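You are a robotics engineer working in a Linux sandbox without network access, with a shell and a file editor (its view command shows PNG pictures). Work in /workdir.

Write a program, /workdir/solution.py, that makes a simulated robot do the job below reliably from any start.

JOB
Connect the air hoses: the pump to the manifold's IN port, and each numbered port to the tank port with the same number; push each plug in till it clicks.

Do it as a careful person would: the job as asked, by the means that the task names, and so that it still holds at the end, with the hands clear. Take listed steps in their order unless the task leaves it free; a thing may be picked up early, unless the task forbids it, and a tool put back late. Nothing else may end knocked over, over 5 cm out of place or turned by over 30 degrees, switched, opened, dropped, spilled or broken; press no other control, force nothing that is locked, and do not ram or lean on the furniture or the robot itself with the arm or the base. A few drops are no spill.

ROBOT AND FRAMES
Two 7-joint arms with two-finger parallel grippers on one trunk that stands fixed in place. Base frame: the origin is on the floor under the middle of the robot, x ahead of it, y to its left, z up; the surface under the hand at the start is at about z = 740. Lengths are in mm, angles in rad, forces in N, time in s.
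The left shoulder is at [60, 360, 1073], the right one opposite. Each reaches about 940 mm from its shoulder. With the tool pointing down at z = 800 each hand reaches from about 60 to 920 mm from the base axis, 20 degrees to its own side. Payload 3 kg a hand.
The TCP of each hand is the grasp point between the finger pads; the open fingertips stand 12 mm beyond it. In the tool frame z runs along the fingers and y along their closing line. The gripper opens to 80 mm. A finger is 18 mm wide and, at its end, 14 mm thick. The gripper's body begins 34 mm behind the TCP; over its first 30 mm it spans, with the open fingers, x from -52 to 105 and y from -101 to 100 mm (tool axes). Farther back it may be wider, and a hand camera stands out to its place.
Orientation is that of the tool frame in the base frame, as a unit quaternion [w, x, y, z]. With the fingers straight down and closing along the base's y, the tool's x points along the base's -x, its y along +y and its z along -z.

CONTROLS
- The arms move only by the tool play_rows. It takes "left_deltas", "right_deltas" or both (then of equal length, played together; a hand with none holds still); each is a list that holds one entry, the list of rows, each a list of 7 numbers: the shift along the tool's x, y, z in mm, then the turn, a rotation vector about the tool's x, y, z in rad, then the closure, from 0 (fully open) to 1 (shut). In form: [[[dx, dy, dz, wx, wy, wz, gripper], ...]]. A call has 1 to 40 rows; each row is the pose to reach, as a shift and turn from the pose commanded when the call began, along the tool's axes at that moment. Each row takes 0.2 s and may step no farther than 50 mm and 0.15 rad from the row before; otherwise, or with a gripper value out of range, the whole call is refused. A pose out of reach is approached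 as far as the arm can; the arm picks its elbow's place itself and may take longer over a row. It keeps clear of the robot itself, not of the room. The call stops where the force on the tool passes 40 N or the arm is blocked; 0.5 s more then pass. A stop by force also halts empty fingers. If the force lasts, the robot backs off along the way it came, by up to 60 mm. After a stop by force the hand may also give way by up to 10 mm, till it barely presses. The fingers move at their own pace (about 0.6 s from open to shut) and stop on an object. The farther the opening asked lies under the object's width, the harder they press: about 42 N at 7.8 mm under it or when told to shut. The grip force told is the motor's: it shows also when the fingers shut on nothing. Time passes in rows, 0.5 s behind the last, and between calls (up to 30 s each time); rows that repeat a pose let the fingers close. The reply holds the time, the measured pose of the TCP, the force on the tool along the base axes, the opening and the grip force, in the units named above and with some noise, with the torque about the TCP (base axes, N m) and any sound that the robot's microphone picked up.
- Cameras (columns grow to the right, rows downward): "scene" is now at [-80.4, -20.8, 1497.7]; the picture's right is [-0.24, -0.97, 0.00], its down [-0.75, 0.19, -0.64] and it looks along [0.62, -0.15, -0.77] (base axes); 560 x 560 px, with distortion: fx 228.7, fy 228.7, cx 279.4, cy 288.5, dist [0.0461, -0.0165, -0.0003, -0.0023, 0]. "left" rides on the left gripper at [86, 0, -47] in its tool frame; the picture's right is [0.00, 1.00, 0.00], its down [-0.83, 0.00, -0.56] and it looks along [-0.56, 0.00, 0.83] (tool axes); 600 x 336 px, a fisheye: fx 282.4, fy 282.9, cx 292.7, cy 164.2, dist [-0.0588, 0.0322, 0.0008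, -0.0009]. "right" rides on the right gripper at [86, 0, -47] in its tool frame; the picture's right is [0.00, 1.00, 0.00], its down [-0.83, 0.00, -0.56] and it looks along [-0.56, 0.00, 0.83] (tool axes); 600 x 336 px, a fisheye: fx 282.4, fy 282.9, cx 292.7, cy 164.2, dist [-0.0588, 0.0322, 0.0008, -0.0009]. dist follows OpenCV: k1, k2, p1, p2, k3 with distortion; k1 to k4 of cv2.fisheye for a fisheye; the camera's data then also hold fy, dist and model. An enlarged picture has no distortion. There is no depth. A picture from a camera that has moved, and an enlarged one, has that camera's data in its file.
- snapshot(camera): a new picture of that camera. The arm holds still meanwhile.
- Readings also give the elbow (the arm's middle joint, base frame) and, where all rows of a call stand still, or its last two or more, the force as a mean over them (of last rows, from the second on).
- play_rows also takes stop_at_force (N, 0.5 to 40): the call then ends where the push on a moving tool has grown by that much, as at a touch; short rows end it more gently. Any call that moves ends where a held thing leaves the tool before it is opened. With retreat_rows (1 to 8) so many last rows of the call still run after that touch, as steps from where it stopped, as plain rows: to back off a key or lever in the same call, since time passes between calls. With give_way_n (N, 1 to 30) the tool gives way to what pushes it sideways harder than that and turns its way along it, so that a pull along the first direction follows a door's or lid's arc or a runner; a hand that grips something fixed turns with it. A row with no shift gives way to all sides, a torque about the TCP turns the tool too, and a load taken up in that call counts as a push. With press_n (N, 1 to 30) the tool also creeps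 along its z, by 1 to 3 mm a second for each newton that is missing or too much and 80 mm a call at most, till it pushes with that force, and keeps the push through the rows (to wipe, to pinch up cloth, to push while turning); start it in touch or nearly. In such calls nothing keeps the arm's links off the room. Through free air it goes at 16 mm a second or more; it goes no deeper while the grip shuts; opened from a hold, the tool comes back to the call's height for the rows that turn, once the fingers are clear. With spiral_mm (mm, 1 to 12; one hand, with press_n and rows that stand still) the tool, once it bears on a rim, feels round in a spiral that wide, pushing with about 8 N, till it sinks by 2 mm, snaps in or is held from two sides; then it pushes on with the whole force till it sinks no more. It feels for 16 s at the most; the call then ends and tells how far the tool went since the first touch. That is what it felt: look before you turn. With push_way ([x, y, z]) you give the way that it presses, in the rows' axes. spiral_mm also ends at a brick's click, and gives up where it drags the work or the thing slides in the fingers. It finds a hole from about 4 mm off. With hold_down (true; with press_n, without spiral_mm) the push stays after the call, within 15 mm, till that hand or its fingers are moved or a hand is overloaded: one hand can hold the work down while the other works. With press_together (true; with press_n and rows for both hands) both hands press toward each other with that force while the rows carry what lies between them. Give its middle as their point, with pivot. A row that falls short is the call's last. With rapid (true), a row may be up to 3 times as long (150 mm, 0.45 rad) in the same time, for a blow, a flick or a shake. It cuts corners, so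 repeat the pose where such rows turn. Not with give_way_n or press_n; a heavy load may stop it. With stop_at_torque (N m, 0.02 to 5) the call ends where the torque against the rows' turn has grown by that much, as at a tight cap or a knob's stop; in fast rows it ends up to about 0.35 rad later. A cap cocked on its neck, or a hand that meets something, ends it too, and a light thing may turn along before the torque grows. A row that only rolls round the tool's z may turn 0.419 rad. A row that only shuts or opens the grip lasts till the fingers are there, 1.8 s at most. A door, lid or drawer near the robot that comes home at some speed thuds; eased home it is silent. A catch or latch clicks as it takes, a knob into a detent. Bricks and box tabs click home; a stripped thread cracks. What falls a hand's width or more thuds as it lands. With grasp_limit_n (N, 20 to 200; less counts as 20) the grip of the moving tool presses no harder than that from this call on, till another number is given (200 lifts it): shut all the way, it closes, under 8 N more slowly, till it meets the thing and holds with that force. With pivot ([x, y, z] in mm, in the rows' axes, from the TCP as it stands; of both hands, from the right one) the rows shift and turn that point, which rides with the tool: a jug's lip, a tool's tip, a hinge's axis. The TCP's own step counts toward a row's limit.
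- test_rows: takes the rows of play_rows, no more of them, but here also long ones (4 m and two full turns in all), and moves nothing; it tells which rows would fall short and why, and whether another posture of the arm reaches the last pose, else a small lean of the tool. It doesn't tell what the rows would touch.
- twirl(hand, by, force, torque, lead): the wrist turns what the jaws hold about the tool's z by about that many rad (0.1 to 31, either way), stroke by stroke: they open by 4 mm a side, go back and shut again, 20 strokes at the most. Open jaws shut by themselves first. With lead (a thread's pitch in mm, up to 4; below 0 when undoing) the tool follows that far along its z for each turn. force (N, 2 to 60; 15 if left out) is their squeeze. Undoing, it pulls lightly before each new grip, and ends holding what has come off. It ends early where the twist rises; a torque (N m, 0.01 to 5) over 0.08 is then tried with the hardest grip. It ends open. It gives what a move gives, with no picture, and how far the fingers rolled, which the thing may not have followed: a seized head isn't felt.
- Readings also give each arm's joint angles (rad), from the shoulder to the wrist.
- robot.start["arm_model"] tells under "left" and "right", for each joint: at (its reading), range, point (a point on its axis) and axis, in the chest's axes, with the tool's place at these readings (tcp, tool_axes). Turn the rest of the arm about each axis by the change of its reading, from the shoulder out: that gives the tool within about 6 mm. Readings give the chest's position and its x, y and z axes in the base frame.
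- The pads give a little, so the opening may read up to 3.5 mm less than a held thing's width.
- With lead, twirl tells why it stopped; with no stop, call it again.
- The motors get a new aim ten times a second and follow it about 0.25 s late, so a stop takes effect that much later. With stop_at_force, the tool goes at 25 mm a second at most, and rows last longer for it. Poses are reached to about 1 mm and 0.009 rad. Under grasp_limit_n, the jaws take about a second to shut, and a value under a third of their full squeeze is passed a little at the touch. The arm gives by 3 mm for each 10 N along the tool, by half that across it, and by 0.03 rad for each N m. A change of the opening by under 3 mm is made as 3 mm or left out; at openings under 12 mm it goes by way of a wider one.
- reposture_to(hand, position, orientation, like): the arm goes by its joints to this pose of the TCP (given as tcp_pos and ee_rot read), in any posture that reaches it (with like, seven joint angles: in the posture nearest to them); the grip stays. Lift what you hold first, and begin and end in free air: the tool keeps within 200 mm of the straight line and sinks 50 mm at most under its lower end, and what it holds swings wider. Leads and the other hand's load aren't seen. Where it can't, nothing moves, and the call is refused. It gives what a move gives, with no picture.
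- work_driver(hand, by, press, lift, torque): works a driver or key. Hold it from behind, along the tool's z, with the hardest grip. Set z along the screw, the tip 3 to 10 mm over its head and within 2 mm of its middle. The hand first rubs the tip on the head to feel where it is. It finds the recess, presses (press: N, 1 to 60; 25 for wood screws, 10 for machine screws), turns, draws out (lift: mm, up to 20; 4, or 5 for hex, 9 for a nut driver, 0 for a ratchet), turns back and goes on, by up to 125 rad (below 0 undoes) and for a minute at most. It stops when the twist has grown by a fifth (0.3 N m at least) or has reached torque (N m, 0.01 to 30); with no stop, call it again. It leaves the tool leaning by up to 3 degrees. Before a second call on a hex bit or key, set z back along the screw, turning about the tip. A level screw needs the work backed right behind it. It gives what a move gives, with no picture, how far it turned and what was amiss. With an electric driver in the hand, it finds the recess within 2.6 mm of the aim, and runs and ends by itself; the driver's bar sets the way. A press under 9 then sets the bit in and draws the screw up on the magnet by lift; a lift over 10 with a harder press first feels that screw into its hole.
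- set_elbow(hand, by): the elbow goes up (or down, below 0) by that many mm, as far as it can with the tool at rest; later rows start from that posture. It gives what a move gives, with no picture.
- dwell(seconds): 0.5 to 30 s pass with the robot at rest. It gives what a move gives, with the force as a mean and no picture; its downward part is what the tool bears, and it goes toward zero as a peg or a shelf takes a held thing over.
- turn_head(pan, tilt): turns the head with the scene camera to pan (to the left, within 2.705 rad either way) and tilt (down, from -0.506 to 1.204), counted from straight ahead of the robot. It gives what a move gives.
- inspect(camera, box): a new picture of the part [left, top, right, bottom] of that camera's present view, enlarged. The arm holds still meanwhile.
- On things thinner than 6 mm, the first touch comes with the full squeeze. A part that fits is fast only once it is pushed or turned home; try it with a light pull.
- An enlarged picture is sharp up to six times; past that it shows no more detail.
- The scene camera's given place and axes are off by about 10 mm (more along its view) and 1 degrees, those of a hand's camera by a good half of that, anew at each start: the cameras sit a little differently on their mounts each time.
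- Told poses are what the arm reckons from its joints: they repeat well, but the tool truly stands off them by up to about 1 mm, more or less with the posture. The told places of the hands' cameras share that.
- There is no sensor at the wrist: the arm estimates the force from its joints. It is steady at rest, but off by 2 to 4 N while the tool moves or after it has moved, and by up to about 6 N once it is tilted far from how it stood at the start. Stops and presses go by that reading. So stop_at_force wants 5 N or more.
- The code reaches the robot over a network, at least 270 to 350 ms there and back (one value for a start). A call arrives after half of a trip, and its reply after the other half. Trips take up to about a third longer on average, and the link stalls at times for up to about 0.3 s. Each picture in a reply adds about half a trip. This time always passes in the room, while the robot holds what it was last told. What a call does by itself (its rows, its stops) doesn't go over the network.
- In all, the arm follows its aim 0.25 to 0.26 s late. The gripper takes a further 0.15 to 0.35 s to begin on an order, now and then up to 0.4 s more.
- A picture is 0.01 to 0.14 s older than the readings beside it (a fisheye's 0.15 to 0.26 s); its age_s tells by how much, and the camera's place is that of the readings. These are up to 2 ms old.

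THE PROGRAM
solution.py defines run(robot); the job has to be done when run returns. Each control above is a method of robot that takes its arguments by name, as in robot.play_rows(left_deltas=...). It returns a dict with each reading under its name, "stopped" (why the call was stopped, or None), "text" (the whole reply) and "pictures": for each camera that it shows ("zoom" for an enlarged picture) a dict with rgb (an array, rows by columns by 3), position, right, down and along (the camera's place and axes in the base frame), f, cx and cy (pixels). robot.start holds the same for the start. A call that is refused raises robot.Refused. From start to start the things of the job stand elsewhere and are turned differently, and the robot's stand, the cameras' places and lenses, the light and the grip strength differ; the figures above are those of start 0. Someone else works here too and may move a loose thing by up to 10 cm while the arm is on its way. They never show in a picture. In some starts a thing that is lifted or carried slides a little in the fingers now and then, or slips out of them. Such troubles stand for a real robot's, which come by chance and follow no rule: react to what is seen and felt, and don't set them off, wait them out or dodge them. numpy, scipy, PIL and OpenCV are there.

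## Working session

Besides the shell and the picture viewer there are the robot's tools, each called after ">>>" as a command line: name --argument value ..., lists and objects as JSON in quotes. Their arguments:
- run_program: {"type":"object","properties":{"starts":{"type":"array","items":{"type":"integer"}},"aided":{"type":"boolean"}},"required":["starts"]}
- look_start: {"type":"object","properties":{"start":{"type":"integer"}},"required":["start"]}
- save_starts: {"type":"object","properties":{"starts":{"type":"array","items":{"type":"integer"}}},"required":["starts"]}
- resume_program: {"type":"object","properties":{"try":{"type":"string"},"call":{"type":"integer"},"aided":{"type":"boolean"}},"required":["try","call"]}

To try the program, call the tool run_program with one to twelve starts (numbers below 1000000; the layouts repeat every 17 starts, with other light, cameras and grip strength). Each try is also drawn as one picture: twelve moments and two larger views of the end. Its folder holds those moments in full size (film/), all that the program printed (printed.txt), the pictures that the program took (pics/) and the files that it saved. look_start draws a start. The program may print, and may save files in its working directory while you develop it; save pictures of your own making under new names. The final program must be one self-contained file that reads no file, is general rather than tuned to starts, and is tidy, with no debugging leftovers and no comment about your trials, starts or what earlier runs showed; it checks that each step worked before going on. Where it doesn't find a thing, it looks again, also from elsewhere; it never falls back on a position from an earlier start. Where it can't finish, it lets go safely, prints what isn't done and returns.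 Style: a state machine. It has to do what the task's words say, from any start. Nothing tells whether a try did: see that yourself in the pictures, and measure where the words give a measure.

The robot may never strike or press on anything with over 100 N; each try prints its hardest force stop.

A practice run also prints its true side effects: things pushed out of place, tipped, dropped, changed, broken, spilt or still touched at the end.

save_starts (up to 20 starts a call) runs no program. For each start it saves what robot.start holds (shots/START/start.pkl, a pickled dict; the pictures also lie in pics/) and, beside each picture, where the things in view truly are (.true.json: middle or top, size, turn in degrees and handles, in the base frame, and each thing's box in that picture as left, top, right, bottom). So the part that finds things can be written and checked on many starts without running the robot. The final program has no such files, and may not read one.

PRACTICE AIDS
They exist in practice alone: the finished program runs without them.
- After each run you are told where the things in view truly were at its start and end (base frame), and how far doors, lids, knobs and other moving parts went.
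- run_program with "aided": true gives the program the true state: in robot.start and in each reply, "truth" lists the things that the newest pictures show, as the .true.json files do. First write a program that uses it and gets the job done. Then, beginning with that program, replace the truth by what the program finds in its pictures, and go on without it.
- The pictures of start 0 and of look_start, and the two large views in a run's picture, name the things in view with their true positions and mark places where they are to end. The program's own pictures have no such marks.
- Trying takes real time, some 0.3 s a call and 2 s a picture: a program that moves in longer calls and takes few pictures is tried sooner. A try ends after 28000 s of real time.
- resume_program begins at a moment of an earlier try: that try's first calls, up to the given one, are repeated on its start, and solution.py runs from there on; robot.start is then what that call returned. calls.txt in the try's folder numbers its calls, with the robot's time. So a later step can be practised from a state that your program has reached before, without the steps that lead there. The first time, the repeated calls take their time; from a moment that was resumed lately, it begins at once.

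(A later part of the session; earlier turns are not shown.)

```bash
cd /workdir; cat src/b_rings.py src/c_plugs.py src/d_room.py src/z_debug.py
```

```text
# ---------------------------------------------------------------- ports

PORT_HEIGHT = TABLE + 47.
RING_INNER, RING_OUTER = 7., 11.08


def circle(yaw, count):
    """Unit vectors round the axis heading(yaw)."""
    angle = np.linspace(0, 2 * np.pi, count, endpoint=False)[:, None]
    return np.cos(angle) * across(yaw) + np.sin(angle) * UP


def ring_score(view, centres, yaw):
    """How clearly a bright ring on a darker face stands at each of a grid of points."""
    bright = np.log(cv2.GaussianBlur(view.rgb.max(2).astype(np.float32), (0, 0), 0.6) + 25)
    contrast = []
    for way in circle(yaw, 12):
        inner, band, outer = (view.sample(centres + way * r, bright) for r in (5, 8.9, 13))
        contrast.append(band - np.maximum(inner, outer))
    return np.sort(contrast, 0)[1:6].mean(0) * view.shows(centres, 12)


def peaks(score, least, spacing):
    """Row and column of the local maxima, best first."""
    top = cv2.dilate(score.astype(np.float32), np.ones((spacing, spacing), np.uint8))
    found = np.argwhere((score.astype(np.float32) >= top) & (score > least))
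    return found[np.argsort(-score[tuple(found.T)])]


def edge_offsets(slope, offsets):
    """For each row of slopes, where the strongest edge lies."""
    weight = np.clip(slope - 0.5 * slope.max(1, keepdims=True), 0, None) + 1e-9
    return weight @ offsets / weight.sum(1)


def fit_ring(view, centre, yaw, free_yaw=False):
    """The ring's middle (its distance from its size), its yaw, and the share of it that fits."""
    image = cv2.GaussianBlur(view.rgb.astype(np.float32), (0, 0), 0.6)
    offsets = np.arange(-2, 2.01, 0.1)
    middle = (RING_INNER + RING_OUTER) / 2
    angle = np.linspace(0, 2 * np.pi, 60, endpoint=False)
    pixel = norm(centre - view.place) / view.focal[0]
    guess = centre
    for slack in (4, 2, 1, 1):
        ways = circle(yaw, len(angle))[:, None]
        colour = np.median(view.sample(centre + ways * middle, image), (0, 1))
        radii = []
        for radius, sign in ((RING_INNER, -1), (RING_OUTER, 1)):
            strip = view.sample(centre + ways * (radius + sign * offsets)[:, None], image)
            step = colour - np.median(strip[:, -1], 0)
            slope = -np.gradient(strip @ step / (step @ step + 1), axis=1)
            radii.append(radius + sign * edge_offsets(slope, offsets))
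        pixels = view.project(centre + ways[:, 0] * np.mean(radii, 0)[:, None])

        def misfit(change):
            moved = centre + change[:3]
            return norm(view.hit(pixels, moved, heading(yaw + free_yaw * change[3])) - moved) - middle

        tolerance = 0.1 + 0.3 * pixel
        fit = least_squares(lambda x: np.r_[misfit(x), 0.01 * x[:3], x[3]], np.zeros(4),
                            loss='cauchy', f_scale=tolerance * slack, x_scale=[1, 1, 1, 0.02], max_nfev=12)
        off = abs(misfit(fit.x))
        centre, yaw = centre + fit.x[:3], yaw + fit.x[3]
    width = radii[1] - radii[0] - (RING_OUTER - RING_INNER)
    sound = norm(centre - guess) < 0.25 * norm(guess - view.place)
    return centre, yaw, sound * np.mean((off < tolerance) & (abs(width) < 0.5 + pixel))


def tint(view, centre, yaw):
    """The ring's colour, apart from its brightness."""
    colour = np.median(view.sample(centre + 8.9 * circle(yaw, 24)[None]), (0, 1)) + 10
    return colour / colour.sum()


def rings_on_face(view, centre, yaw, width, height=30):
    """The rings within a window of the upright plane through `centre`."""
    side, up = np.meshgrid(np.arange(-width, width, 1.), np.arange(-height, height, 1.))
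    grid = centre + side[..., None] * across(yaw) + up[..., None] * UP
    fits = [fit_ring(view, grid[i, j], yaw) for i, j in peaks(ring_score(view, grid, yaw), 0.15, 21)[:6]]
    return [found for found, _, share in fits if share > 0.55]


def sight_error(view, mend, point, seen, depth_weight):
    """How far a camera with this mend would see `point` from where it saw it (camera axes)."""
    local = Rotation.from_rotvec(mend[3:]).inv().apply((point - view.told_place) @ view.told_axes - mend[:3])
    way, error = seen / norm(seen), local - seen
    return error - (1 - depth_weight) * way * (error @ way)


# ---------------------------------------------------------------- plugs and hoses

# Along the plug from its middle toward the nose, and its radii.
TAIL, WAIST, SHOULDER, NOSE = -20., -14., 11., 20.
TAIL_RADIUS, BARREL, NOSE_RADIUS = 4.2, 6.5, 2.75
HOSE_RADIUS, HOSE_LENGTH = 3., 500.
MAT_THICKNESS = 5.


def paleness(view):
    return np.log(cv2.GaussianBlur(view.rgb[..., ::2].min(2).astype(np.float32), (0, 0), 0.6) + 20)


def greenness(view):
    """0 to 1: how much each pixel has the hoses' colour, whatever the light's cast."""
    level = np.log(cv2.GaussianBlur(view.rgb.astype(np.float32), (0, 0), 0.6) + 10)
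    over_red, over_blue = level[..., 1] - level[..., 0], level[..., 1] - level[..., 2]
    over_red, over_blue = over_red - np.median(over_red), over_blue - np.median(over_blue)
    return np.clip((np.minimum(over_red, 2 * over_blue) - 0.15) / 0.25, 0, 1)


def plug_outline(view, centre, yaw):
    """Points on a lying plug's outline as the view sees it, from its middle, and the outward normals."""
    way = heading(yaw)
    side = np.cross(way, centre - view.place)
    side /= norm(side)
    near = np.cross(way, side)
    along = np.r_[-18, -16, np.arange(-12, 10, 3), 14, 16, 18]
    radius = np.where(along > SHOULDER, NOSE_RADIUS, np.interp(along, [TAIL, WAIST], [TAIL_RADIUS, BARREL]))
    points = [along[:, None] * way + sign * radius[:, None] * side for sign in (1, -1)]
    normals = [np.tile(sign * side, (len(along), 1)) for sign in (1, -1)]
    for end, rim, spots in ((TAIL, TAIL_RADIUS, np.linspace(-2, 2, 6)), (SHOULDER, BARREL, (-5.2, -4.6, -4, 4, 4.6, 5.2))):
        spots = np.array(spots, float)[:, None]
        facing = (view.place - centre) @ way * end > 0
        bulge = np.sqrt(rim**2 - spots**2) * (-1 if facing and end > 0 else 1)
        points.append(end * way + spots * side + bulge * near)
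        normals.append(np.tile(np.sign(end) * way, (len(spots), 1)))
    return np.concatenate(points), np.concatenate(normals)


def fit_plug(view, pale, centre, yaw):
    """Lays a plug's outline on the picture's edges; returns its middle, its yaw and how well it fits."""
    pixel = norm(centre - view.place) / view.focal[0]
    span = np.arange(-3, 4)
    for step in (1.5, 0.5, 0.17):
        shifts = np.array([[x, y, 0.] for x in span for y in span]) * step
        tries = []
        for turn in yaw + span * step / 14:
            points, normals = plug_outline(view, centre, turn)
            points, reach = centre + shifts[:, None] + points, normals * max(step, pixel, 0.3)
            contrast = view.sample(points - reach, pale) - view.sample(points + reach, pale)
            score = np.tanh(contrast / 0.25).mean(1)
            tries.append((score.max(), turn, centre + shifts[np.argmax(score)]))
        score, yaw, centre = max(tries, key=lambda t: t[0])
    return centre, wrap(yaw), score


class Plug:
    """A plug that lies loose: its middle and the way its nose points."""

    def __init__(self, centre, yaw, fit=1.):
        self.centre, self.yaw, self.fit = centre, yaw, fit
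        self.tail = centre + TAIL * heading(yaw)


class TopView:
    """Pictures laid onto the work surface, one cell a millimetre."""

    def __init__(self, views, low, high, ground):
        self.views, self.low, self.ground = views, np.array(low[:2], float), ground
        self.pales = [paleness(view) for view in views]
        x, y = np.meshgrid(np.arange(low[0], high[0]), np.arange(low[1], high[1]), indexing='ij')
        grid = np.stack([x, y, x], -1).astype(float)
        grid[..., 2] = ground(grid) + HOSE_RADIUS
        self.green, self.seen = np.zeros(x.shape, np.float32), np.zeros(x.shape, bool)
        for view in views:
            shown = view.shows(grid)
            self.green = np.maximum(self.green, view.sample(grid, greenness(view)) * shown)
            self.seen |= shown

    def at(self, points, layer=None):
        """The greenness (or another layer) under these points; 0 outside."""
        layer = self.green if layer is None else layer
        cells = np.round(np.asarray(points)[..., :2] - self.low).astype(int)
        inside = np.all((cells >= 0) & (cells < layer.shape), -1)
        return layer[cells[..., 0] * inside, cells[..., 1] * inside] * inside

    def hose_ends(self):
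        """Places where a hose runs out, with the way it heads there."""
        spots = np.argwhere(self.green[::2, ::2] > 0.5) * 2 + self.low
        soft = cv2.GaussianBlur(self.green, (0, 0), 1.2)
        yaws = np.linspace(-np.pi, np.pi, 36, endpoint=False)
        scores = []
        for yaw in yaws:
            way = heading(yaw)[:2]
            behind = np.min([self.at(spots - way * s, soft) for s in (0, 6, 12, 18)], 0)
            ahead = np.max([self.at(spots + 9 * heading(yaw + t)[:2], soft) for t in np.linspace(-1, 1, 7)], 0)
            scores.append(behind - ahead)
        best, ends = np.max(scores, 0), []
        for i in np.argsort(-best)[:np.sum(best > 0.4)]:
            if all(norm(spots[i] - spot) > 9 for spot, _ in ends):
                ends.append((spots[i], yaws[np.argmax([score[i] for score in scores])]))
        return ends

    def plugs(self, allowed=lambda spot: True):
        found = []
        for spot, yaw in [end for end in self.hose_ends() if allowed(end[0])][:40]:
            fits = []
            for turn in yaw + np.array([0, -0.45, 0.45]):
                centre = np.r_[spot, 0] + (1 - TAIL) * heading(turn)
                centre[2] = self.ground(centre) + BARREL
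                k = np.argmin([norm(view.project(centre) / view.rgb.shape[1::-1] - 0.5) for view in self.views])
                if self.views[k].shows(centre, 5):
                    fits.append(Plug(*fit_plug(self.views[k], self.pales[k], centre, turn)))
            found += sorted(fits, key=lambda plug: -plug.fit)[:1]
        plugs = []
        for plug in sorted(found, key=lambda plug: -plug.fit):
            if plug.fit > 0.55 and all(norm(plug.centre - other.centre) > 11 for other in plugs):
                plugs.append(plug)
        return plugs

    def trace(self, start, yaw, goals):
        """Follows a hose, straight through crossings; returns its course and the goal it ends at, if any."""
        ridge = cv2.GaussianBlur(self.green, (0, 0), 1.5)
        along = np.arange(2., 37, 2)
        kinks, bends = (a.reshape(-1, 1) for a in np.meshgrid(np.linspace(-0.3, 0.3, 9), np.linspace(-0.045, 0.045, 19)))
        weight = np.exp(-along / 25) / np.exp(-along / 25).sum()
        course = [np.array(start[:2], float)]
        while len(course) * 4 < HOSE_LENGTH + 120:
            way = yaw + kinks + bends * along
            fan = course[-1] + 2 * np.cumsum(np.stack([np.cos(way), np.sin(way)], -1), 1)
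            score = self.at(fan, ridge) @ weight - 0.8 * kinks[:, 0]**2 - 60 * bends[:, 0]**2
            best = np.argmax(score)
            for k, goal in enumerate(goals):
                if len(course) > 30 and norm(goal[:2] - fan[best, :4]).min() < 6:
                    return np.array(course + [goal[:2]]), k
            if score[best] < 0.15:
                break
            course.append(fan[best, 1])
            yaw = way[best, 1]
        return np.array(course), None


def find_barrel(view, guess, way, reach=4.):
    """The middle of the held plug's barrel where it ends at the waist, seen from behind, and how well it fits."""
    side = np.cross(UP, way) / norm(np.cross(UP, way))
    up = np.cross(way, side)
    cell = 0.1
    span = np.arange(-120, 121) * cell
    grid = guess + span[None, :, None] * side + span[:, None, None] * up
    level = np.log(cv2.GaussianBlur(view.sample(grid), (0, 0), 1.2) + 15)
    slopes = [cv2.Sobel(level, cv2.CV_32F, *order) / 8 for order in ((1, 0), (0, 1))]
    green = cv2.dilate(view.sample(grid, greenness(view)), np.ones((7, 7), np.uint8))
    radii = BARREL * np.arange(0.9, 1.12, 0.005)
    inner = int(reach / cell)
    score = np.zeros((len(radii), 2 * inner + 1, 2 * inner + 1))
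    angles = np.linspace(0, 2 * np.pi, 64, endpoint=False)
    for angle in angles:
        c, s = np.cos(angle), np.sin(angle)
        edge = np.tanh(norm(slopes[0] * c + slopes[1] * s) / 0.15) * (1 - green)
        for k, radius in enumerate(radii):
            score[k] += cv2.getRectSubPix(edge.astype(np.float32), score.shape[1:], (120 + c * radius / cell, 120 + s * radius / cell))
    k, i, j = np.unravel_index(np.argmax(score), score.shape)
    seen = guess + cell * ((j - inner) * side + (i - inner) * up)
    return view.place + (seen - view.place) * BARREL / radii[k], score.max() / len(angles)


# ---------------------------------------------------------------- devices

PORT_PITCH, TANK_PITCH = 44., 84.
# Width, depth and height of the pump, a tank and the manifold, by their number of ports.
SIZES = {1: (75, 90, 68), 2: (170, 90, 155), 5: (250, 74, 62)}


class Ring:
    """The ring round an empty port, as the scene camera sees it."""

    def __init__(self, view, centre, yaw):
        self.view, self.yaw = view, yaw
        self.sight = (centre - view.place) @ view.axes
        self.spot = view.hit(view.project(centre), UP * PORT_HEIGHT)
        self.tint = tint(view, centre, yaw)
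        side, up = np.meshgrid(np.arange(-11, 11.1, 0.5), np.arange(-36, -13, 0.5))
        self.label = view.sample(centre + side[..., None] * across(yaw) + up[..., None] * UP).min(2)

    def likeness(self, other):
        """How well the numbers under two rings agree, and their colours."""
        digits = cv2.matchTemplate(self.label, other.label[4:-4, 4:-4], cv2.TM_CCOEFF_NORMED).max()
        return digits - 0.3 * norm(self.tint - other.tint)


def find_rings(views, low, high, yaw):
    x, y = np.meshgrid(np.arange(low[0], high[0], 1.5), np.arange(low[1], high[1], 1.5))
    grid = np.stack([x, y, np.full_like(x, PORT_HEIGHT)], -1)
    found = []
    for view in views:
        for i, j in peaks(ring_score(view, grid, yaw), 0.2, 15)[:12]:
            centre, turn, share = fit_ring(view, grid[i, j], yaw, free_yaw=True)
            if share > 0.7 and view.shows(centre, 14):
                found.append((norm(view.project(centre) - view.rgb.shape[0] / 2), Ring(view, centre, turn)))
    rings = []
    for _, ring in sorted(found, key=lambda item: item[0]):
        if all(norm(ring.spot - other.spot) > 15 for other in rings):
            rings.append(ring)
    return sorted(rings, key=lambda ring: ring.spot[1])


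class Port:
    def __init__(self, device, offset, ring):
        self.device, self.offset, self.ring = device, offset, ring
        self.clicked = False

    @property
    def point(self):
        return self.device.centre + self.offset * across(self.device.yaw)

    def along(self, depth):
        """The point on the port's axis that lies `depth` inside the device's face."""
        return self.point + depth * heading(self.device.yaw)


class Device:
    """A box with a row of ports on its face; heading(yaw) leads into the ports."""

    def __init__(self, name, rings, pitch=0.):
        self.name = name
        self.ports = [Port(self, (i - (len(rings) - 1) / 2) * pitch, ring) for i, ring in enumerate(rings)]
        self.settle([(port, port.ring.spot) for port in self.ports], rings[0].yaw)

    def settle(self, sightings, yaw):
        """Takes its place from pairs of a port and where that was seen."""
        (first, a), (last, b) = sightings[0], sightings[-1]
        if first is not last:
            yaw = np.arctan2(*((b - a) * np.sign(last.offset - first.offset))[1::-1]) - np.pi / 2
        self.yaw = wrap(yaw)
        self.centre = np.mean([spot - port.offset * across(yaw) for port, spot in sightings], 0)

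    def find_again(self, rings):
        """Moves to where most of its rings are seen; returns the pairs of port and ring."""
        def matches(centre, yaw):
            return [(port, ring) for port in self.ports for ring in rings
                    if norm(ring.tint - port.ring.tint) < 0.12
                    and norm(centre + port.offset * across(yaw) - ring.spot) < 10]

        places = [(ring.spot - port.offset * across(ring.yaw), ring.yaw)
                  for port in self.ports for ring in rings if not port.clicked]
        places = [(self.centre, self.yaw)] + [p for p in places if norm(p[0] - self.centre) < 125]
        seen = matches(*max(places, key=lambda p: len(matches(*p)) - norm(p[0] - self.centre) / 200))
        if seen and max(norm(port.point - ring.spot) for port, ring in seen) > 3:
            self.settle([(port, ring.spot) for port, ring in seen], seen[0][1].yaw)
        return seen


def recognise(rings):
    """The devices, manifold first, and the pairs of ports that are to be joined."""
    def unevenness(row):
        return abs(norm(np.diff([ring.spot for ring in row], axis=0)) - PORT_PITCH).max()

    def colourfulness(ring):
        return np.ptp(ring.tint)

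    if len(rings) != 10:
        raise Trouble(f'{len(rings)} ports are in sight, not ten')
    row = min((rings[i:i + 5] for i in range(6)), key=unevenness)
    others = [ring for ring in rings if ring not in row]
    outlet = min(others, key=colourfulness)
    others.remove(outlet)
    if unevenness(row) > 6 or max(abs(norm(others[i].spot - others[i + 1].spot) - TANK_PITCH) for i in (0, 2)) > 9:
        raise Trouble('the ports in sight do not make up a manifold and two tanks')
    manifold, pump = Device('manifold', row, PORT_PITCH), Device('pump', [outlet])
    tanks = [Device('right tank', others[:2], TANK_PITCH), Device('left tank', others[2:], TANK_PITCH)]
    inlet = min(manifold.ports, key=lambda port: colourfulness(port.ring))
    numbered, tank_ports = [p for p in manifold.ports if p is not inlet], tanks[0].ports + tanks[1].ports
    pairs = linear_sum_assignment([[-a.ring.likeness(b.ring) for b in tank_ports] for a in numbered])
    links = [(numbered[i], tank_ports[j]) for i, j in zip(*pairs)] + [(inlet, pump.ports[0])]
    links = [sorted(link, key=lambda port: port.point[1]) for link in links]
    return [manifold, pump, *tanks], sorted(links, key=lambda link: -norm(link[0].point - link[1].point))


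# ---------------------------------------------------------------- room for the hands

def block(x, y, z, spacing=12):
    """Points that fill a box."""
    ranges = [np.linspace(low, high, int((high - low) / spacing) + 2) for low, high in (x, y, z)]
    return np.stack(np.meshgrid(*ranges), -1).reshape(-1, 3)


HAND_SHAPE = np.concatenate([
    block((-20, 20), (-101, 101), (-60, -34)), block((-31, 31), (-101, 101), (-110, -60), 20),
    block((-52, -29), (-45, 45), (-83, -46)), block((-50, 50), (-50, 50), (-260, -115), 30),
    [(x, y, z) for x, z in ((71, -63), (92, -50), (105, -70), (86, -83)) for y in (-14, 0, 14)]])
FINGER_SHAPE = np.array([(x, y, z) for x in (-9, 9) for z, thick in ((12, 14), (0, 16), (-17, 21)) for y in (0, thick)])
TRAVEL_HEIGHT = TABLE + 85.


class Room:
    """The row of devices, the mat before them, and what the hands must keep clear of."""

    def __init__(self, devices):
        self.devices = devices
        self.origin, self.yaw = devices[0].centre.copy(), devices[0].yaw
        self.forward, self.leftward = heading(self.yaw), across(self.yaw)
        reach = [self.side(d.centre) + sign * SIZES[len(d.ports)][0] / 2 for d in devices for sign in (-1, 1)]
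        self.span = min(reach), max(reach)
        self.mat_edge = 0.

    def front(self, points):
        """How far points lie in front of the devices' faces."""
        return (self.origin - points[..., :3]) @ self.forward

    def side(self, points):
        return (points[..., :3] - self.origin) @ self.leftward

    def point(self, front, side, height):
        front, side, height = (np.asarray(v, float)[..., None] for v in (front, side, height))
        return self.origin - front * self.forward + side * self.leftward + (height - self.origin[2]) * UP

    def ground(self, points):
        return TABLE + MAT_THICKNESS * (self.front(points) < self.mat_edge)

    def find_mat(self, view):
        """Finds the mat's front edge as the sharpest lasting change of colour."""
        fronts, sides = np.arange(110., 380), np.arange(-120., 120, 3)
        colours = np.log(view.sample(self.point(fronts[:, None], sides, TABLE + MAT_THICKNESS / 2)) + 10)
        profile = median_filter(np.median(colours, 1), (21, 1), mode='nearest')
        steps = [norm(profile[i - 8:i].mean(0) - profile[i:i + 8].mean(0)) for i in range(8, len(fronts) - 8)]
        self.mat_edge = fronts[8 + np.argmax(steps)]

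    def boxes(self):
        """Middle, yaw and half sizes of the devices, the plugs in them, and the clutter beside them."""
        for device in self.devices:
            width, depth, height = SIZES[len(device.ports)]
            middle = device.centre + heading(device.yaw) * depth / 2
            yield np.r_[middle[:2], TABLE], device.yaw, (depth / 2, width / 2, height + MAT_THICKNESS)
            for port in device.ports:
                if port.clicked:
                    yield port.along(-18), device.yaw, (18, BARREL, BARREL)
        for side in (self.span[0] - 225, self.span[1] + 225):
            yield self.point(0, side, TABLE), self.yaw, (200, 200, 68)

    def clearance(self, states):
        """The least distance of the hand, in any of these states, from anything that stands."""
        clouds = []
        for state in np.reshape(states, (-1, 7)):
            finger = FINGER_SHAPE + (0, max(state[6], 12) / 2, 0)
            clouds.append(state[:3] + np.concatenate([HAND_SHAPE, finger, finger * (1, -1, 1)]) @ axes(state).T)
        cloud = np.concatenate(clouds)
        return min((abs((cloud - middle) @ np.array([heading(yaw), across(yaw), UP]).T) - half).max(1).min()
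                   for middle, yaw, half in self.boxes())

    def route(self, start, goal):
        """Five states that lead up, round and down to the goal."""
        wanted = min(15, self.clearance(start), self.clearance(goal)) - 1
        for rise, back in ((0, 0), (0, 140), (40, 140), (110, 140), (200, 220)):
            raised = [changed(s, z=max(s[2], TRAVEL_HEIGHT + rise)) for s in (start, goal)]
            backed = [changed(s, -self.forward * max(0, back - self.front(s))) for s in raised]
            path = [raised[0], backed[0], backed[1], raised[1], goal]
            if self.clearance(fill_in(start[None], np.array(path)[:, None], 15, 0.1)) >= wanted:
                return path
        raise Trouble('the hand has no free way')


# ======================================================== debugging only
import pickle
np.set_printoptions(precision=1, suppress=True, linewidth=250)
class Dbg(Job):
    def __init__(self, robot):
        self.log = []; self.f = open('log.txt', 'w'); self.truth = None
        insp = robot.inspect
        def inspect(**k):
            r = insp(**k); self.truth = r.get('truth'); return r
        try: robot.inspect = inspect
        except Exception as e: print('no wrap', e)
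        super().__init__(robot)
        for name in ('survey','spread','pick','sight_port','push','release','free_plug','recover','find_devices'):
            setattr(self, name, self.wrap(name, getattr(self, name)))
    def say(self, *a):
        print(*[np.round(x, 2) if isinstance(x, (float, np.floating)) else x for x in a], file=self.f, flush=True)
    def wrap(self, name, fn):
        def g():
            self.say('>>', name, self.body.reply['t'])
            try: r = fn()
            except Exception as e:
                self.say('!!', repr(e), self.body.now['right'], self.body.force['right']); raise
            if name == 'find_devices':
                self.say('mend', len(self.fit.fun), np.std(self.fit.fun), self.fit.x[8], 100*self.fit.x[10], *[np.r_[m[:3], np.degrees(m[3:])] for m in self.body.mend.values()], [(d.centre, round(np.degrees(d.yaw), 1)) for d in self.room.devices])
            if name == 'survey':
                f = lambda p: p and (int(self.room.front(p.centre)), int(self.room.side(p.centre)), int(np.degrees(p.yaw)))
                self.say('hoses', [[f(p) for p in h] for h in self.hoses], 'mate', f(self.mate), np.array(self.body.reply['right_joint angles']))
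            if name == 'sight_port': self.say('seen', self.seen, 'held', *self.shift, self.port.device.name, self.port.offset)
            return r
        g.__name__ = name
        return g
    def held_view(self, tag):
        v = super().held_view(tag); now = self.body.now['right']
        t = [t for t in self.truth or [] if t['name'] == 'hose plug' and norm(np.array(t['centre']) - now[:3]) < 30]
        self.log.append(dict(tag=tag, data=v.data, mend=self.body.mend['right'], now=now, nose=self.nose, truth=self.truth, port=self.port.point, yaw=self.port.device.yaw))
        if t: self.say(tag, 'plug true - model', np.array(t[0]['centre']) - (now[:3] + axes(now) @ self.nose - 20 * heading(now[3])), t[0]['tilt'], now[6])
        pickle.dump(self.log, open('log.pkl', 'wb'))
        return v
    def note_push(self, depth, miss, load):
        b = self.body; y = self.port.device.yaw
        dev = [t['centre'][:2] + [t['yaw']] for t in b.reply.get('truth', []) if 'hose' not in t['name'] and norm(np.array(t['centre'][:2]) - self.port.device.centre[:2]) < 70]
        self.say('   ', depth, np.array([miss @ heading(y), miss @ across(y), miss[2]]), load, b.force['right'], dev, b.heard)
def run(robot):
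    Dbg(robot).run()
```

```bash
cd /workdir; cat tmp/x4.py; ls runs; ls tmp; cat tmp/L.py; cat tmp/tile.py
```

```text
class X(Dbg):
    k=-1
    def crowded(self): return None
    def survey(self):
        if self.k<0:
            super().survey(); self.h=list(self.hoses)
        else: self.park()
        self.k+=1
        m,p,tr,tl=self.room.devices
        plan=PLAN(self.h,m.ports,p.ports,tr.ports,tl.ports)
        if self.k>=len(plan): return None
        self.plug,self.port,self.var=plan[self.k]
        if self.plug is None:
            c=np.array(self.robot.snapshot(camera='scene')['truth'] and self.mate_at)
        if self.room.side(self.plug.centre)>0:
            views=self.scene_views((300,-300),(800,300)); top=TopView(views,(300,-300),(720,250),self.room.ground)
            self.plug=min(top.plugs(),key=lambda q:norm(q.centre-self.plug.centre))
        return self.pick
    def recover(self):
        return self.release
    def dev(self):
        return [t['centre'][:2] + [t['yaw']] for t in self.body.reply.get('truth', []) if 'hose' not in t['name'] and 'mat' not in t['name'] and norm(np.array(t['centre'][:2]) - self.port.device.centre[:2]) < 70]
    def push(self):
        port, body = self.port, self.body
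        feed,down,amp,rows,limit=self.var; self.say('VAR',self.var)
        way = heading(port.device.yaw)
        self.move({'right': [self.nose_at(port.along(-12) + 22 * UP), self.nose_at(port.along(-8))]}, step=20)
        self.settle(self.nose_at(port.along(-3)))
        self.held_view('aligned')
        offset = body.aim['right'][:3] - self.nose_at(port.along(-3))[:3]
        self.move({'right':[changed(body.aim['right'],5*way)]*2},step=1.5)
        rest, depth = body.force['right'] @ way, 2.
        swing = {8:(0.5, 1, 0.5, 0, -0.5, -1, -0.5, 0),4:(1,0,-1,0),12:(1/3,2/3,1,2/3,1/3,0,-1/3,-2/3,-1,-2/3,-1/3,0)}[rows]*(24//rows)
        for k in range(14):
            step = feed
            offs=offset-UP*down*np.clip((depth-3)/3,0,1)
            self.move({'right': [self.nose_at(port.along(depth + step * (i + 1) / 24) + offs, amp * s) for i, s in enumerate(swing)]}, turn=0.44 if rows==4 else 0.149, **({'rapid':True} if rows==4 else {}))
            depth += step
            now = body.now['right']
            miss = now[:3] + axes(now) @ self.nose - port.point
            g=now[:3]+axes(now)@self.nose-34*way; heard=body.heard
            c,_=find_barrel(body.look('right',cube(g,10)),g,way)
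            pl=[(t['centre'][0],t['tilt']) for t in body.reply.get('truth', []) if t['name']=='hose plug' and norm(t['centre']-now[:3])<30]
            self.say('  ',depth,miss,body.force['right'],'held',c-g,self.dev(),pl,heard)
            if 'snap' in heard:
                port.clicked = True
                return self.release
            if miss @ way > SEATED + 7: break
        raise Trouble('no click')
def run(robot):
    X(robot).run()
002_start1
003_start0
004_start0
005_start0
006_start0
007_start0
008_start0
009_start0
010_start0
011_start0
012_start0
013_start0
014_start0
015_start0
016_start0
017_start10
017_start14
017_start2
017_start3
017_start7
017_start8
018_start2
019_start0
019_start2
020_start0
021_start0
022_start0
023_start0
024_start0
025_start0
026_start0
027_start0
027_start3
027_start7
L.py
a.png
b.png
ba.py
bin.py
c1.py
cal.pkl
e16.py
e17.py
e18.py
grid.py
h0.png
h1.png
h2.png
h3.png
h4.png
lib0.py
m0.png
m1.png
m1.py
m2.py
mkx.sh
mont.py
p1.py
p2.py
p3.py
p4.py
p5.py
p6.py
ring0.py
tile.py
v.py
v2.py
x1.py
x2.py
x3.py
x4.py
import pickle,glob,time,json
exec(''.join(open(f).read() for f in sorted(glob.glob('/workdir/src/[a-y]_*.py'))))
np.set_printoptions(precision=1,suppress=True,linewidth=200)
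def load(f,mend=np.zeros(6)):
    d=json.load(open(f[:-4]+'.json')); d['rgb']=cv2.imread(f)[...,::-1].copy(); return View(d,mend)
import sys,cv2,numpy as np,os
def tile(files,out,cols=3,scale=1.0):
    ims=[]
    for f in files:
        im=cv2.imread(f)
        if scale!=1: im=cv2.resize(im,None,fx=scale,fy=scale,interpolation=cv2.INTER_AREA if scale<1 else cv2.INTER_CUBIC)
        cv2.putText(im,os.path.basename(f),(5,18),0,0.55,(0,0,255),2); ims.append(im)
    rows=[]
    for i in range(0,len(ims),cols):
        r=ims[i:i+cols]; H=max(a.shape[0] for a in r)
        rows.append(np.hstack([np.pad(a,((0,H-a.shape[0]),(0,0),(0,0))) for a in r]))
    W=max(r.shape[1] for r in rows)
    cv2.imwrite(out,np.vstack([np.pad(r,((0,0),(0,W-r.shape[1]),(0,0))) for r in rows]))
if __name__=='__main__':
    tile(sys.argv[4:],sys.argv[1],int(sys.argv[2]),float(sys.argv[3]))
```

View /workdir/start0/pics/000_scene.png

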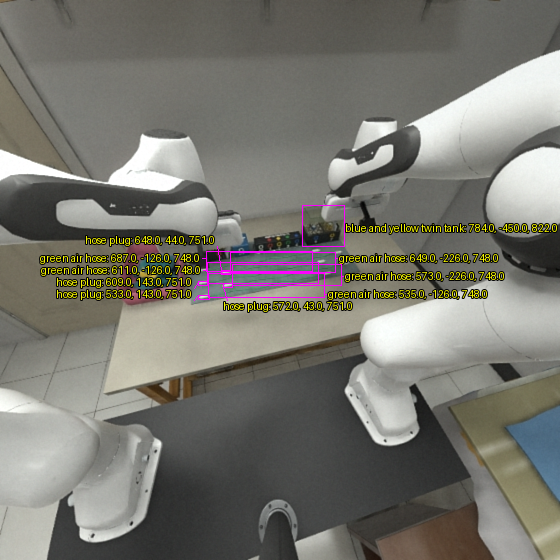

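```bash
cd /workdir; ls runs/021_start0 runs/021_start0/pics | head -60; echo; cut -c1-220 runs/027_start7/log.txt | head -90
```

```text
runs/021_start0:
calls.txt
film
film.png
log.txt
pics
printed.txt
solution.py

runs/021_start0/pics:
000_left.json
000_left.png
000_right.json
000_right.png
000_scene.json
000_scene.png
003_scene.json
003_scene.png
004_zoom.json
004_zoom.png
005_zoom.json
005_zoom.png
006_zoom.json
006_zoom.png
010_zoom.json
010_zoom.png
014_zoom.json
014_zoom.png
017_zoom.json
017_zoom.png
021_zoom.json
021_zoom.png
025_zoom.json
025_zoom.png
029_zoom.json
029_zoom.png
031_zoom.json
031_zoom.png
032_zoom.json
032_zoom.png
034_zoom.json
034_zoom.png
045_zoom.json
045_zoom.png
046_zoom.json
046_zoom.png
047_zoom.json
047_zoom.png

>> find_devices 0.0
mend 116 0.23 787.05 99.72 [ -4.2   0.7 -23.   -0.   -0.5   0.1] [ 0.8 -6.  -7.6 -0.1 -0.4 -0.5] [0. 0. 0. 0. 0. 0.] [(array([ 738.2, -226.2,  787. ]), np.float64(-1.1)), (array([741.6, -46.2, 787. ]), np.float64(-1.4)),
>> survey 37.0
hoses [[(49, -171, -91), (49, 367, 88)], [(87, -270, -91), (87, 267, 88)], [(125, -170, -91), (125, 367, 89)], [(163, -271, -91), (163, 266, 90)], [(201, -171, -90), (201, 367, 90)]] mate None [ 0.6  0.  -0.7  2.1  0.   
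>> pick 44.1
ground plug true - model [-0.5  0.1 -1.2] 90 11.9
>> sight_port 64.9
port plug true - model [-0.4 -0.2 -1. ] 90 11.9
seen [-0.5 -0.2 -0.1] held [ 1.  -0.1 -1.1] 0.72 manifold -88.0
>> push 71.0
VAR (1.2, 0, 0.28, 8, 0)
aligned plug true - model [-1.2  0.1  0.3] 90 11.9
   3.2 [ 2.3  0.  -2.4] [-2.8  0.1 -3.1] held [-2.  -0.3  0.2] [[773.0, -227.0, -91.0]] [(717.0, 94)] 
   4.4 [ 3.4 -0.3 -1.7] [-4.  -0.7 -4.4] held [ 0.5 -0.4  0.4] [[773.0, -227.0, -91.0]] [(718.0, 93)] 
   5.6 [ 4.5 -0.7 -1.5] [-5.9 -1.6 -3.1] held [-0.5 -0.4  0. ] [[773.0, -227.0, -91.0]] [(719.0, 93)] 
   6.8 [ 5.4 -0.5 -2.2] [-4.7 -0.8 -4.8] held [0.  0.  0.1] [[773.0, -227.0, -91.0]] [(720.0, 94)] 
   8.0 [ 7.1 -0.8 -1.8] [-2.7 -0.6 -4.2] held [ 0.   0.1 -0.4] [[774.0, -227.0, -91.0]] [(722.0, 94)] 
   9.2 [ 7.7 -0.6 -1.9] [-4.6 -3.  -5. ] held [ 2.7  0.1 -0.7] [[775.0, -227.0, -90.0]] [(723.0, 94)] 
   10.4 [ 9.  -0.4 -1.7] [-6.7 -1.8 -3.9] held [ 3.8  0.  -1. ] [[776.0, -227.0, -90.0]] [(725.0, 94)] 
   11.6 [10.3 -1.  -2.1] [-5.9  0.  -1.7] held [ 3.8  0.3 -1.5] [[777.0, -227.0, -90.0]] [(726.0, 95)] 
   12.8 [11.5 -1.1 -2.1] [-3.6  0.9 -7.2] held [ 4.9 -0.  -2. ] [[778.0, -227.0, -89.0]] [(728.0, 96)] 
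   14.0 [13.4 -1.5 -2.7] [-6.  -0.8 -6.2] held [ 6.1 -0.1 -1.9] [[780.0, -227.0, -88.0]] [(730.0, 97)] 
   15.2 [13.9 -1.5 -2.4] [-5.3 -2.9 -5.6] held [ 6.   0.2 -2.5] [[780.0, -227.0, -88.0]] [(731.0, 98)] 
   16.4 [15.  -1.4 -2.4] [-3.4 -4.1 -4.1] held [ 4.9 -0.1 -2.7] [[781.0, -227.0, -88.0]] [(732.0, 98)] 
   17.6 [16.5 -1.3 -2.4] [-4.2 -2.7 -5.8] held [ 4.9 -0.3 -2.8] [[782.0, -227.0, -87.0]] [(733.0, 98)] 
!! Trouble('no click') [ 721.5 -314.9  794.3   -0.     0.6    0.    11.5] [-4.2 -2.7 -5.8]
>> recover 159.3
>> release 159.3
>> survey 162.2
hoses [[(49, -171, -91), (49, 367, 88)], [(87, -270, -91), (87, 267, 88)], [(125, -170, -91), (125, 367, 89)], [(163, -271, -91), (163, 266, 90)], [(201, -171, -90), (201, 367, 90)]] mate None [ 0.5  0.  -0.6  2.1  0.   
>> pick 166.9
ground plug true - model [-1.1 -0.1 -1.6] 90 11.9
>> sight_port 184.6
port plug true - model [-0.1  0.6 -1.1] 90 11.9
seen [-0.1 -0.4  0. ] held [ 2.1 -0.3 -1.4] 0.71 right tank -42.0
>> push 190.6
VAR (1.2, 0, 0.28, 8, 0)
aligned plug true - model [-0.8  0.5  0.2] 90 11.9
   3.2 [ 2.4 -0.1 -2.5] [-3.3  0.6 -5. ] held [-1.  -0.1 -1.3] [[778.0, -454.0, -91.0]] [(714.0, 97)] 
   4.4 [ 3.7  0.  -1.1] [-4.6  0.5 -4.3] held [-1.5  0.  -3.2] [[779.0, -454.0, -91.0]] [(715.0, 97)] 
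   5.6 [ 4.4 -0.6 -1.3] [-4.7  1.8 -3.9] held [11.6  0.2  0.7] [[779.0, -454.0, -91.0]] [(715.0, 100)] 
   6.8 [ 5.7 -0.6 -0.5] [-4.8  3.3  0. ] held [11.6 -0.2  0.1] [[779.0, -454.0, -91.0]] [(715.0, 103)] 
!! Trouble('stopped in row 9 (right hand): the held thing left the tool; the commanded pose is now the measured one') [ 707.9 -495.   795.7   -0.     0.6    0.1    0. ] [-1.5  1.1 -0.2]
>> recover 228.4
>> release 228.4
>> survey 231.0
hoses [[(49, -171, -91), (49, 367, 88)], [(87, -270, -91), (87, 267, 88)], [(125, -170, -91), (125, 367, 89)], [(163, -271, -91), (163, 266, 90)], [(201, -171, -90), (201, 367, 90)]] mate None [-1.2  0.   1.1  2.1 -0.   
>> pick 236.5
!! Trouble('something lies under the hand') [ 612.5 -383.5  765.8   -1.5    0.6    0.    25.9] [0.  0.8 1.1]
>> recover 252.0
>> release 252.0
>> survey 254.4
hoses [[(49, -171, -91), (49, 367, 88)], [(87, -270, -91), (87, 267, 88)], [(125, -170, -91), (125, 367, 89)], [(163, -271, -91), (163, 266, 90)], [(201, -171, -90), (201, 367, 90)]] mate None [ 0.7  0.  -0.8  2.1  0.   
>> pick 260.8
!! Trouble('the right hand fell short of its goal') [618.7 157.4 828.6   1.5  -0.3  -0.   25.9] [-0.2 -0.1 -0.8]
>> recover 267.2
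>> release 267.2
>> survey 270.2
hoses [[(49, -171, -91), (49, 367, 88)], [(87, -270, -91), (87, 267, 88)], [(125, -170, -91), (125, 367, 89)], [(163, -271, -91), (163, 266, 90)], [(201, -171, -90), (201, 367, 90)]] mate None [ 0.6  0.  -0.7  2.1  0.   
```

```bash
cd /workdir; cut -c1-220 runs/027_start3/log.txt | head -90; ls runs/012_start0 runs/014_start0; head -c 5000 runs/014_start0/printed.txt
```

```text
>> find_devices 0.0
mend 116 0.27 787.1 99.69 [  1.    0.8 -10.1  -0.1  -0.    0. ] [ 0.   2.3 -0.8  0.1 -0.7 -0. ] [0. 0. 0. 0. 0. 0.] [(array([ 726.9, -230.8,  787. ]), np.float64(-1.7)), (array([732.2, -50.6, 787. ]), np.float64(-1.4)), 
>> survey 37.5
hoses [[(49, -171, -92), (49, 367, 88)], [(87, -271, -92), (87, 267, 88)], [(125, -171, -92), (126, 367, 88)], [(163, -271, -92), (164, 266, 88)], [(202, -171, -91), (202, 367, 88)]] mate None [ 0.3  0.  -0.4  2.1  0.   
>> pick 45.0
ground plug true - model [-0.5 -0.9 -1.8] 90 11.5
>> sight_port 66.7
port plug true - model [ 0.2 -0.4 -0.9] 90 11.5
seen [0.2 0.1 0.2] held [ 1.9 -0.3 -1.4] 0.67 manifold -88.0
>> push 73.0
VAR (1.2, 0, 0.28, 8, 0)
aligned plug true - model [-0.5  0.7  0. ] 90 11.5
   3.2 [ 1.9  0.2 -1.3] [-4.4  2.4 -2.6] held [ 2.4 -0.1 -0.2] [[762.0, -231.0, -92.0]] [(706.0, 92)] 
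   4.4 [ 3.   0.  -2.3] [-6.   1.6 -4.5] held [ 2.4 -0.1 -1.1] [[762.0, -231.0, -92.0]] [(707.0, 95)] 
   5.6 [ 4.1 -0.2 -2.2] [-5.   1.8 -4.8] held [ 3.4 -0.  -1.7] [[763.0, -232.0, -91.0]] [(709.0, 95)] 
   6.8 [ 5.5 -0.4 -2.2] [-6.4  2.  -4.3] held [ 2.9 -0.1 -1.7] [[764.0, -232.0, -91.0]] [(710.0, 96)] 
   8.0 [ 6.8 -0.5 -1.6] [-6.9  1.  -4.4] held [ 2.4  0.  -2.1] [[764.0, -232.0, -91.0]] [(712.0, 96)] 
   9.2 [ 8.8 -0.9 -1.5] [-5.6  0.8 -4.8] held [-0.5  0.  -2.9] [[765.0, -232.0, -90.0]] [(713.0, 97)] 
   10.4 [ 9.1 -0.7 -2.8] [-6.2 -1.  -2.6] held [-0.5  0.2 -2.7] [[766.0, -232.0, -90.0]] [(713.0, 99)] 
   11.6 [10.7 -0.9 -2.4] [-5.   2.6 -4.5] held [-0.9  0.2 -2.7] [[766.0, -232.0, -90.0]] [(714.0, 99)] 
   12.8 [12.3 -1.  -1.3] [-5.9  0.7 -2.5] held [-2.3 -0.  -3.4] [[767.0, -231.0, -90.0]] [(715.0, 99)] 
   14.0 [12.9 -0.7 -2.4] [-4.6  0.2 -4.5] held [-2.8  0.1 -3.7] [[767.0, -231.0, -90.0]] [(715.0, 101)] 
   15.2 [13.8 -0.9 -3.1] [-4.4  0.3 -6.6] held [-2.8  0.3 -3.7] [[768.0, -231.0, -89.0]] [(716.0, 103)] 
   16.4 [15.1 -1.  -2.6] [-5.9 -0.5 -4. ] held [-2.7  0.5 -3.7] [[769.0, -231.0, -89.0]] [(717.0, 102)] 
   17.6 [17.2 -1.1 -2.5] [-5.4 -0.5 -6.2] held [-3.2  0.2 -3.6] [[770.0, -231.0, -89.0]] [(719.0, 102)] 
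!! Trouble('no click') [ 710.5 -318.4  794.9   -0.     0.6   -0.    11.2] [-5.4 -0.5 -6.2]
>> recover 164.0
>> release 164.0
>> survey 167.0
hoses [[(49, -171, -92), (49, 367, 88)], [(87, -271, -92), (87, 267, 88)], [(125, -171, -92), (126, 367, 88)], [(163, -271, -92), (164, 266, 88)], [(202, -171, -91), (202, 367, 88)]] mate None [ 0.3  0.  -0.3  2.1 -0.   
>> pick 169.6
ground plug true - model [0.4 0.1 0.3] 90 11.5
>> sight_port 188.0
port plug true - model [ 0.1 -0.3  0.1] 91 11.5
seen [0.6 0.4 0.1] held [ 1.  -0.5 -0.9] 0.66 right tank -42.0
>> push 194.3
VAR (1.2, 0, 0.28, 8, 0)
aligned plug true - model [-0.7  0.6  0.7] 91 11.5
   3.2 [ 2.2  0.6 -3.1] [-4.4  5.6 -3.1] held [-0.9  0.3 -0.6] [[766.0, -458.0, -92.0]] [(701.0, 96)] 
   4.4 [ 3.2  0.1 -3.4] [-5.5  0.6 -6.4] held [-0.9  0.6 -0.8] [[766.0, -458.0, -92.0]] [(702.0, 98)] 
   5.6 [ 5.9  0.8 -2.6] [-3.2  1.9 -8. ] held [-1.4  0.  -1.7] [[769.0, -457.0, -92.0]] [(704.0, 100)] 
   6.8 [ 5.9  0.2 -2.2] [-5.6  2.7 -6.7] held [-1.9 -0.  -1.9] [[768.0, -458.0, -91.0]] [(704.0, 97)] 
   8.0 [ 7.8  0.  -3.1] [-1.4  3.8 -8.9] held [-0.9  0.2 -2.6] [[770.0, -458.0, -91.0]] [(706.0, 104)] 
   9.2 [ 9.   1.9 -1.8] [-2.1  2.8 -7.9] held [-1.4 -0.9 -3.7] [[772.0, -456.0, -91.0]] [(707.0, 107)] 
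   10.4 [10.3  0.3 -3.1] [-6.7  2.7 -6.8] held [-2.3  0.6 -3.6] [[772.0, -457.0, -90.0]] [(708.0, 108)] 
   11.6 [11.  -0.9 -2.9] [-4.9 -0.5 -7. ] held [-3.2  0.5 -3.6] [[770.0, -457.0, -89.0]] [(708.0, 103)] 
   12.8 [12.2 -0.7  0.5] [-4.7  2.8 -0.4] held [10.5  0.3  2.1] [[771.0, -457.0, -88.0]] [(708.0, 111)] 
   14.0 [12.8 -0.3 -2.6] [-6.4  1.5 -2. ] held [-4.9  0.4 -3.4] [[771.0, -458.0, -88.0]] [(709.0, 108)] 
   15.2 [12.9 -1.1 -4.6] [-3.8 -0.3 -6.2] held [10.4 -0.3  1.8] [[772.0, -457.0, -88.0]] [(709.0, 106)] 
   16.4 [15.2 -1.4 -4.6] [-6.3 -1.4 -5.2] held [10.5 -0.4  2.7] [[773.0, -457.0, -88.0]] [(711.0, 109)] 
   17.6 [16.5  0.1 -4. ] [-2.8  1.  -6.7] held [10.4 -0.2  2.1] [[774.0, -456.0, -88.0]] [(712.0, 111)] 
!! Trouble('no click') [ 705.5 -497.9  792.7   -0.     0.6   -0.    11.2] [-2.8  1.  -6.7]
>> recover 286.8
>> release 286.8
>> survey 289.9
hoses [[(49, -171, -92), (49, 367, 88)], [(87, -271, -92), (87, 267, 88)], [(125, -171, -92), (126, 367, 88)], [(163, -271, -92), (164, 266, 88)], [(202, -171, -91), (202, 367, 88)]] mate None [-1.2  0.   1.1  2.1 -0.   
>> pick 295.7
!! Trouble('something lies under the hand') [ 604.  -386.1  765.5   -1.5    0.6   -0.    26.3] [-0.2  1.3  2.6]
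>> recover 311.4
>> release 311.4
>> survey 313.5
hoses [[(49, -171, -92), (49, 367, 88)], [(87, -271, -92), (87, 267, 88)], [(125, -171, -92), (126, 367, 88)], [(163, -271, -92), (164, 266, 88)], [(202, -171, -91), (202, 367, 88)]] mate None [ 0.7  0.  -0.8  2.1  0.   
>> pick 320.0
ground plug true - model [ 0.3  2.  -0.5] 90 11.5
>> sight_port 339.9
port plug true - model [ 1.8  0.2 -0.9] 92 11.3
seen [0.6 0.2 0.2] held [ 9.4 -0.5 -2.3] 0.51 pump 0.0
>> push 346.6
VAR (1.2, 0.8, 0.28, 4, 0)
aligned plug true - model [-2.7  0.3  1.9] 92 11.3
   3.2 [ 1.1 -1.3 -0.1] [-3.   2.1  0. ] held [ 4.7 -0.7 -0.1] [[778.0, -52.0, -90.0]] [(711.0, 91)] 
   4.4 [-0.4 -1.9 -0. ] [-1.7  1.9  0.1] held [ 4.6 -0.3  0. ] [[777.0, -54.0, -89.0]] [(710.0, 92)] 
   5.6 [-0.8 -2.3 -0.1] [-2.3  1.6  0. ] held [ 4.7 -0.6 -1.1] [[777.0, -54.0, -88.0]] [(709.0, 94)] 
   6.8 [-1.3 -3.4 -0.7] [-1.7  2.3  0.4] held [ 4.7 -0.4 -1. ] [[777.0, -55.0, -87.0]] [(709.0, 95)] 
   8.0 [-2.1 -4.7 -0.7] [-1.6  1.5 -1.2] held [ 4.1 -0.4 -1.6] [[777.0, -55.0, -87.0]] [(708.0, 95)] 
   9.2 [-3.2 -5.3 -0.8] [-1.6  1.4 -0.9] held [ 9.2 -0.7  3.6] [[777.0, -55.0, -87.0]] [(707.0, 96)] 
   10.4 [-3.7 -6.3 -0.5] [-3.6  1.6 -1.1] held [ 3.6 -0.2 -2.4] [[777.0, -55.0, -87.0]] [(706.0, 96)] 
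   11.6 [-5.  -6.8 -1.7] [-2.7  2.5  0.9] held [-4.3 -0.6 -0.2] [[777.0, -55.0, -87.0]] [(705.0, 96)] 
   12.8 [-5.4 -7.5 -1.6] [-3.1  2.4 -0.7] held [-4.3 -0.1 -0.8] [[777.0, -55.0, -87.0]] [(705.0, 96)] 
   14.0 [-7.1 -8.4 -1.5] [-2.6  2.5  0.1] held [ 3.6 -0.7 -2.4] [[777.0, -55.0, -87.0]] [(703.0, 97)] 
   15.2 [-7.5 -9.  -2. ] [-2.7  1.   0.6] held [ 3.6 -1.8 -2.5] [[777.0, -55.0, -87.0]] [(702.0, 97)] 
   16.4 [ -8.5 -10.2  -2. ] [-2.   2.5 -0.5] held [-2.9 -1.4 -1.3] [[777.0, -55.0, -87.0]] [(702.0, 97)] 
   17.6 [ -8.7 -11.5  -1.9] [-2.9  3.5 -1.4] held [-2.9 -2.3 -2.2] [[777.0, -55.0, -87.0]] [(701.0, 98)] 
   18.8 [ -9.8 -12.2  -2.2] [-3.2  2.6  0.9] held [-2.5 -2.6 -2.1] [[777.0, -55.0, -87.0]] [(700.0, 98)] 
!! Trouble('no click') [687.  -60.5 793.4   0.    0.6  -0.2  11.3] [-3.2  2.6  0.9]
>> recover 388.1
>> release 388.1
>> survey 391.7
!! Trouble('the right hand fell short of its goal') [ 613.6 -162.4  929.3    0.     0.5   -0.2   26.3] [-2.   2.1  0. ]
>> recover 394.5
runs/012_start0:
calls.txt
film
film.png
pics
printed.txt
solution.py

runs/014_start0:
calls.txt
film
film.png
pics
printed.txt
solution.py
46.2 715.0 [711.7, -222.7, 797.0] F [-6.6, 0.4, -2.6] M [-0.24, -0.02, 0.06] [[722.0, -223.0, 787.0]] [([773.0, -223.0, 776.0], -90.0)] []
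48.6 716.0 [712.8, -223.1, 797.3] F [-4.6, 1.4, -1.8] M [-0.17, 0.07, -0.03] [[723.0, -223.0, 787.0]] [([773.0, -223.0, 776.0], -90.0)] []
51.0 717.0 [713.4, -223.0, 796.8] F [-5.6, -0.8, -2.2] M [-0.09, 0.27, 0.06] [[723.0, -223.0, 786.0]] [([773.0, -223.0, 776.0], -90.0)] []
53.5 718.0 [714.1, -223.4, 796.6] F [-6.1, -0.6, -3.1] M [-0.28, 0.12, -0.02] [[724.0, -224.0, 786.0]] [([773.0, -223.0, 776.0], -90.0)] []
55.9 719.0 [715.4, -223.5, 796.6] F [-7.0, -0.1, -1.4] M [-0.18, 0.08, 0.08] [[725.0, -224.0, 786.0]] [([774.0, -223.0, 776.0], -90.0)] []
58.3 720.0 [716.3, -223.5, 796.4] F [-6.6, 0.4, -2.0] M [-0.24, 0.1, 0.14] [[726.0, -224.0, 786.0]] [([774.0, -223.0, 776.0], -89.0)] []
60.7 721.0 [717.4, -223.5, 796.6] F [-6.0, -0.7, -2.1] M [-0.23, 0.22, 0.03] [[726.0, -224.0, 786.0]] [([774.0, -223.0, 776.0], -89.0)] []
63.1 722.0 [718.7, -223.9, 796.9] F [-6.8, -0.2, -3.6] M [-0.22, -0.15, -0.04] [[727.0, -224.0, 786.0]] [([774.0, -224.0, 776.0], -89.0)] ['heard: snap']
65.5 723.0 [719.5, -223.8, 796.8] F [-7.0, 1.5, -2.2] M [-0.27, 0.03, 0.04] [[728.0, -224.0, 786.0]] [([775.0, -224.0, 776.0], -89.0)] []
```

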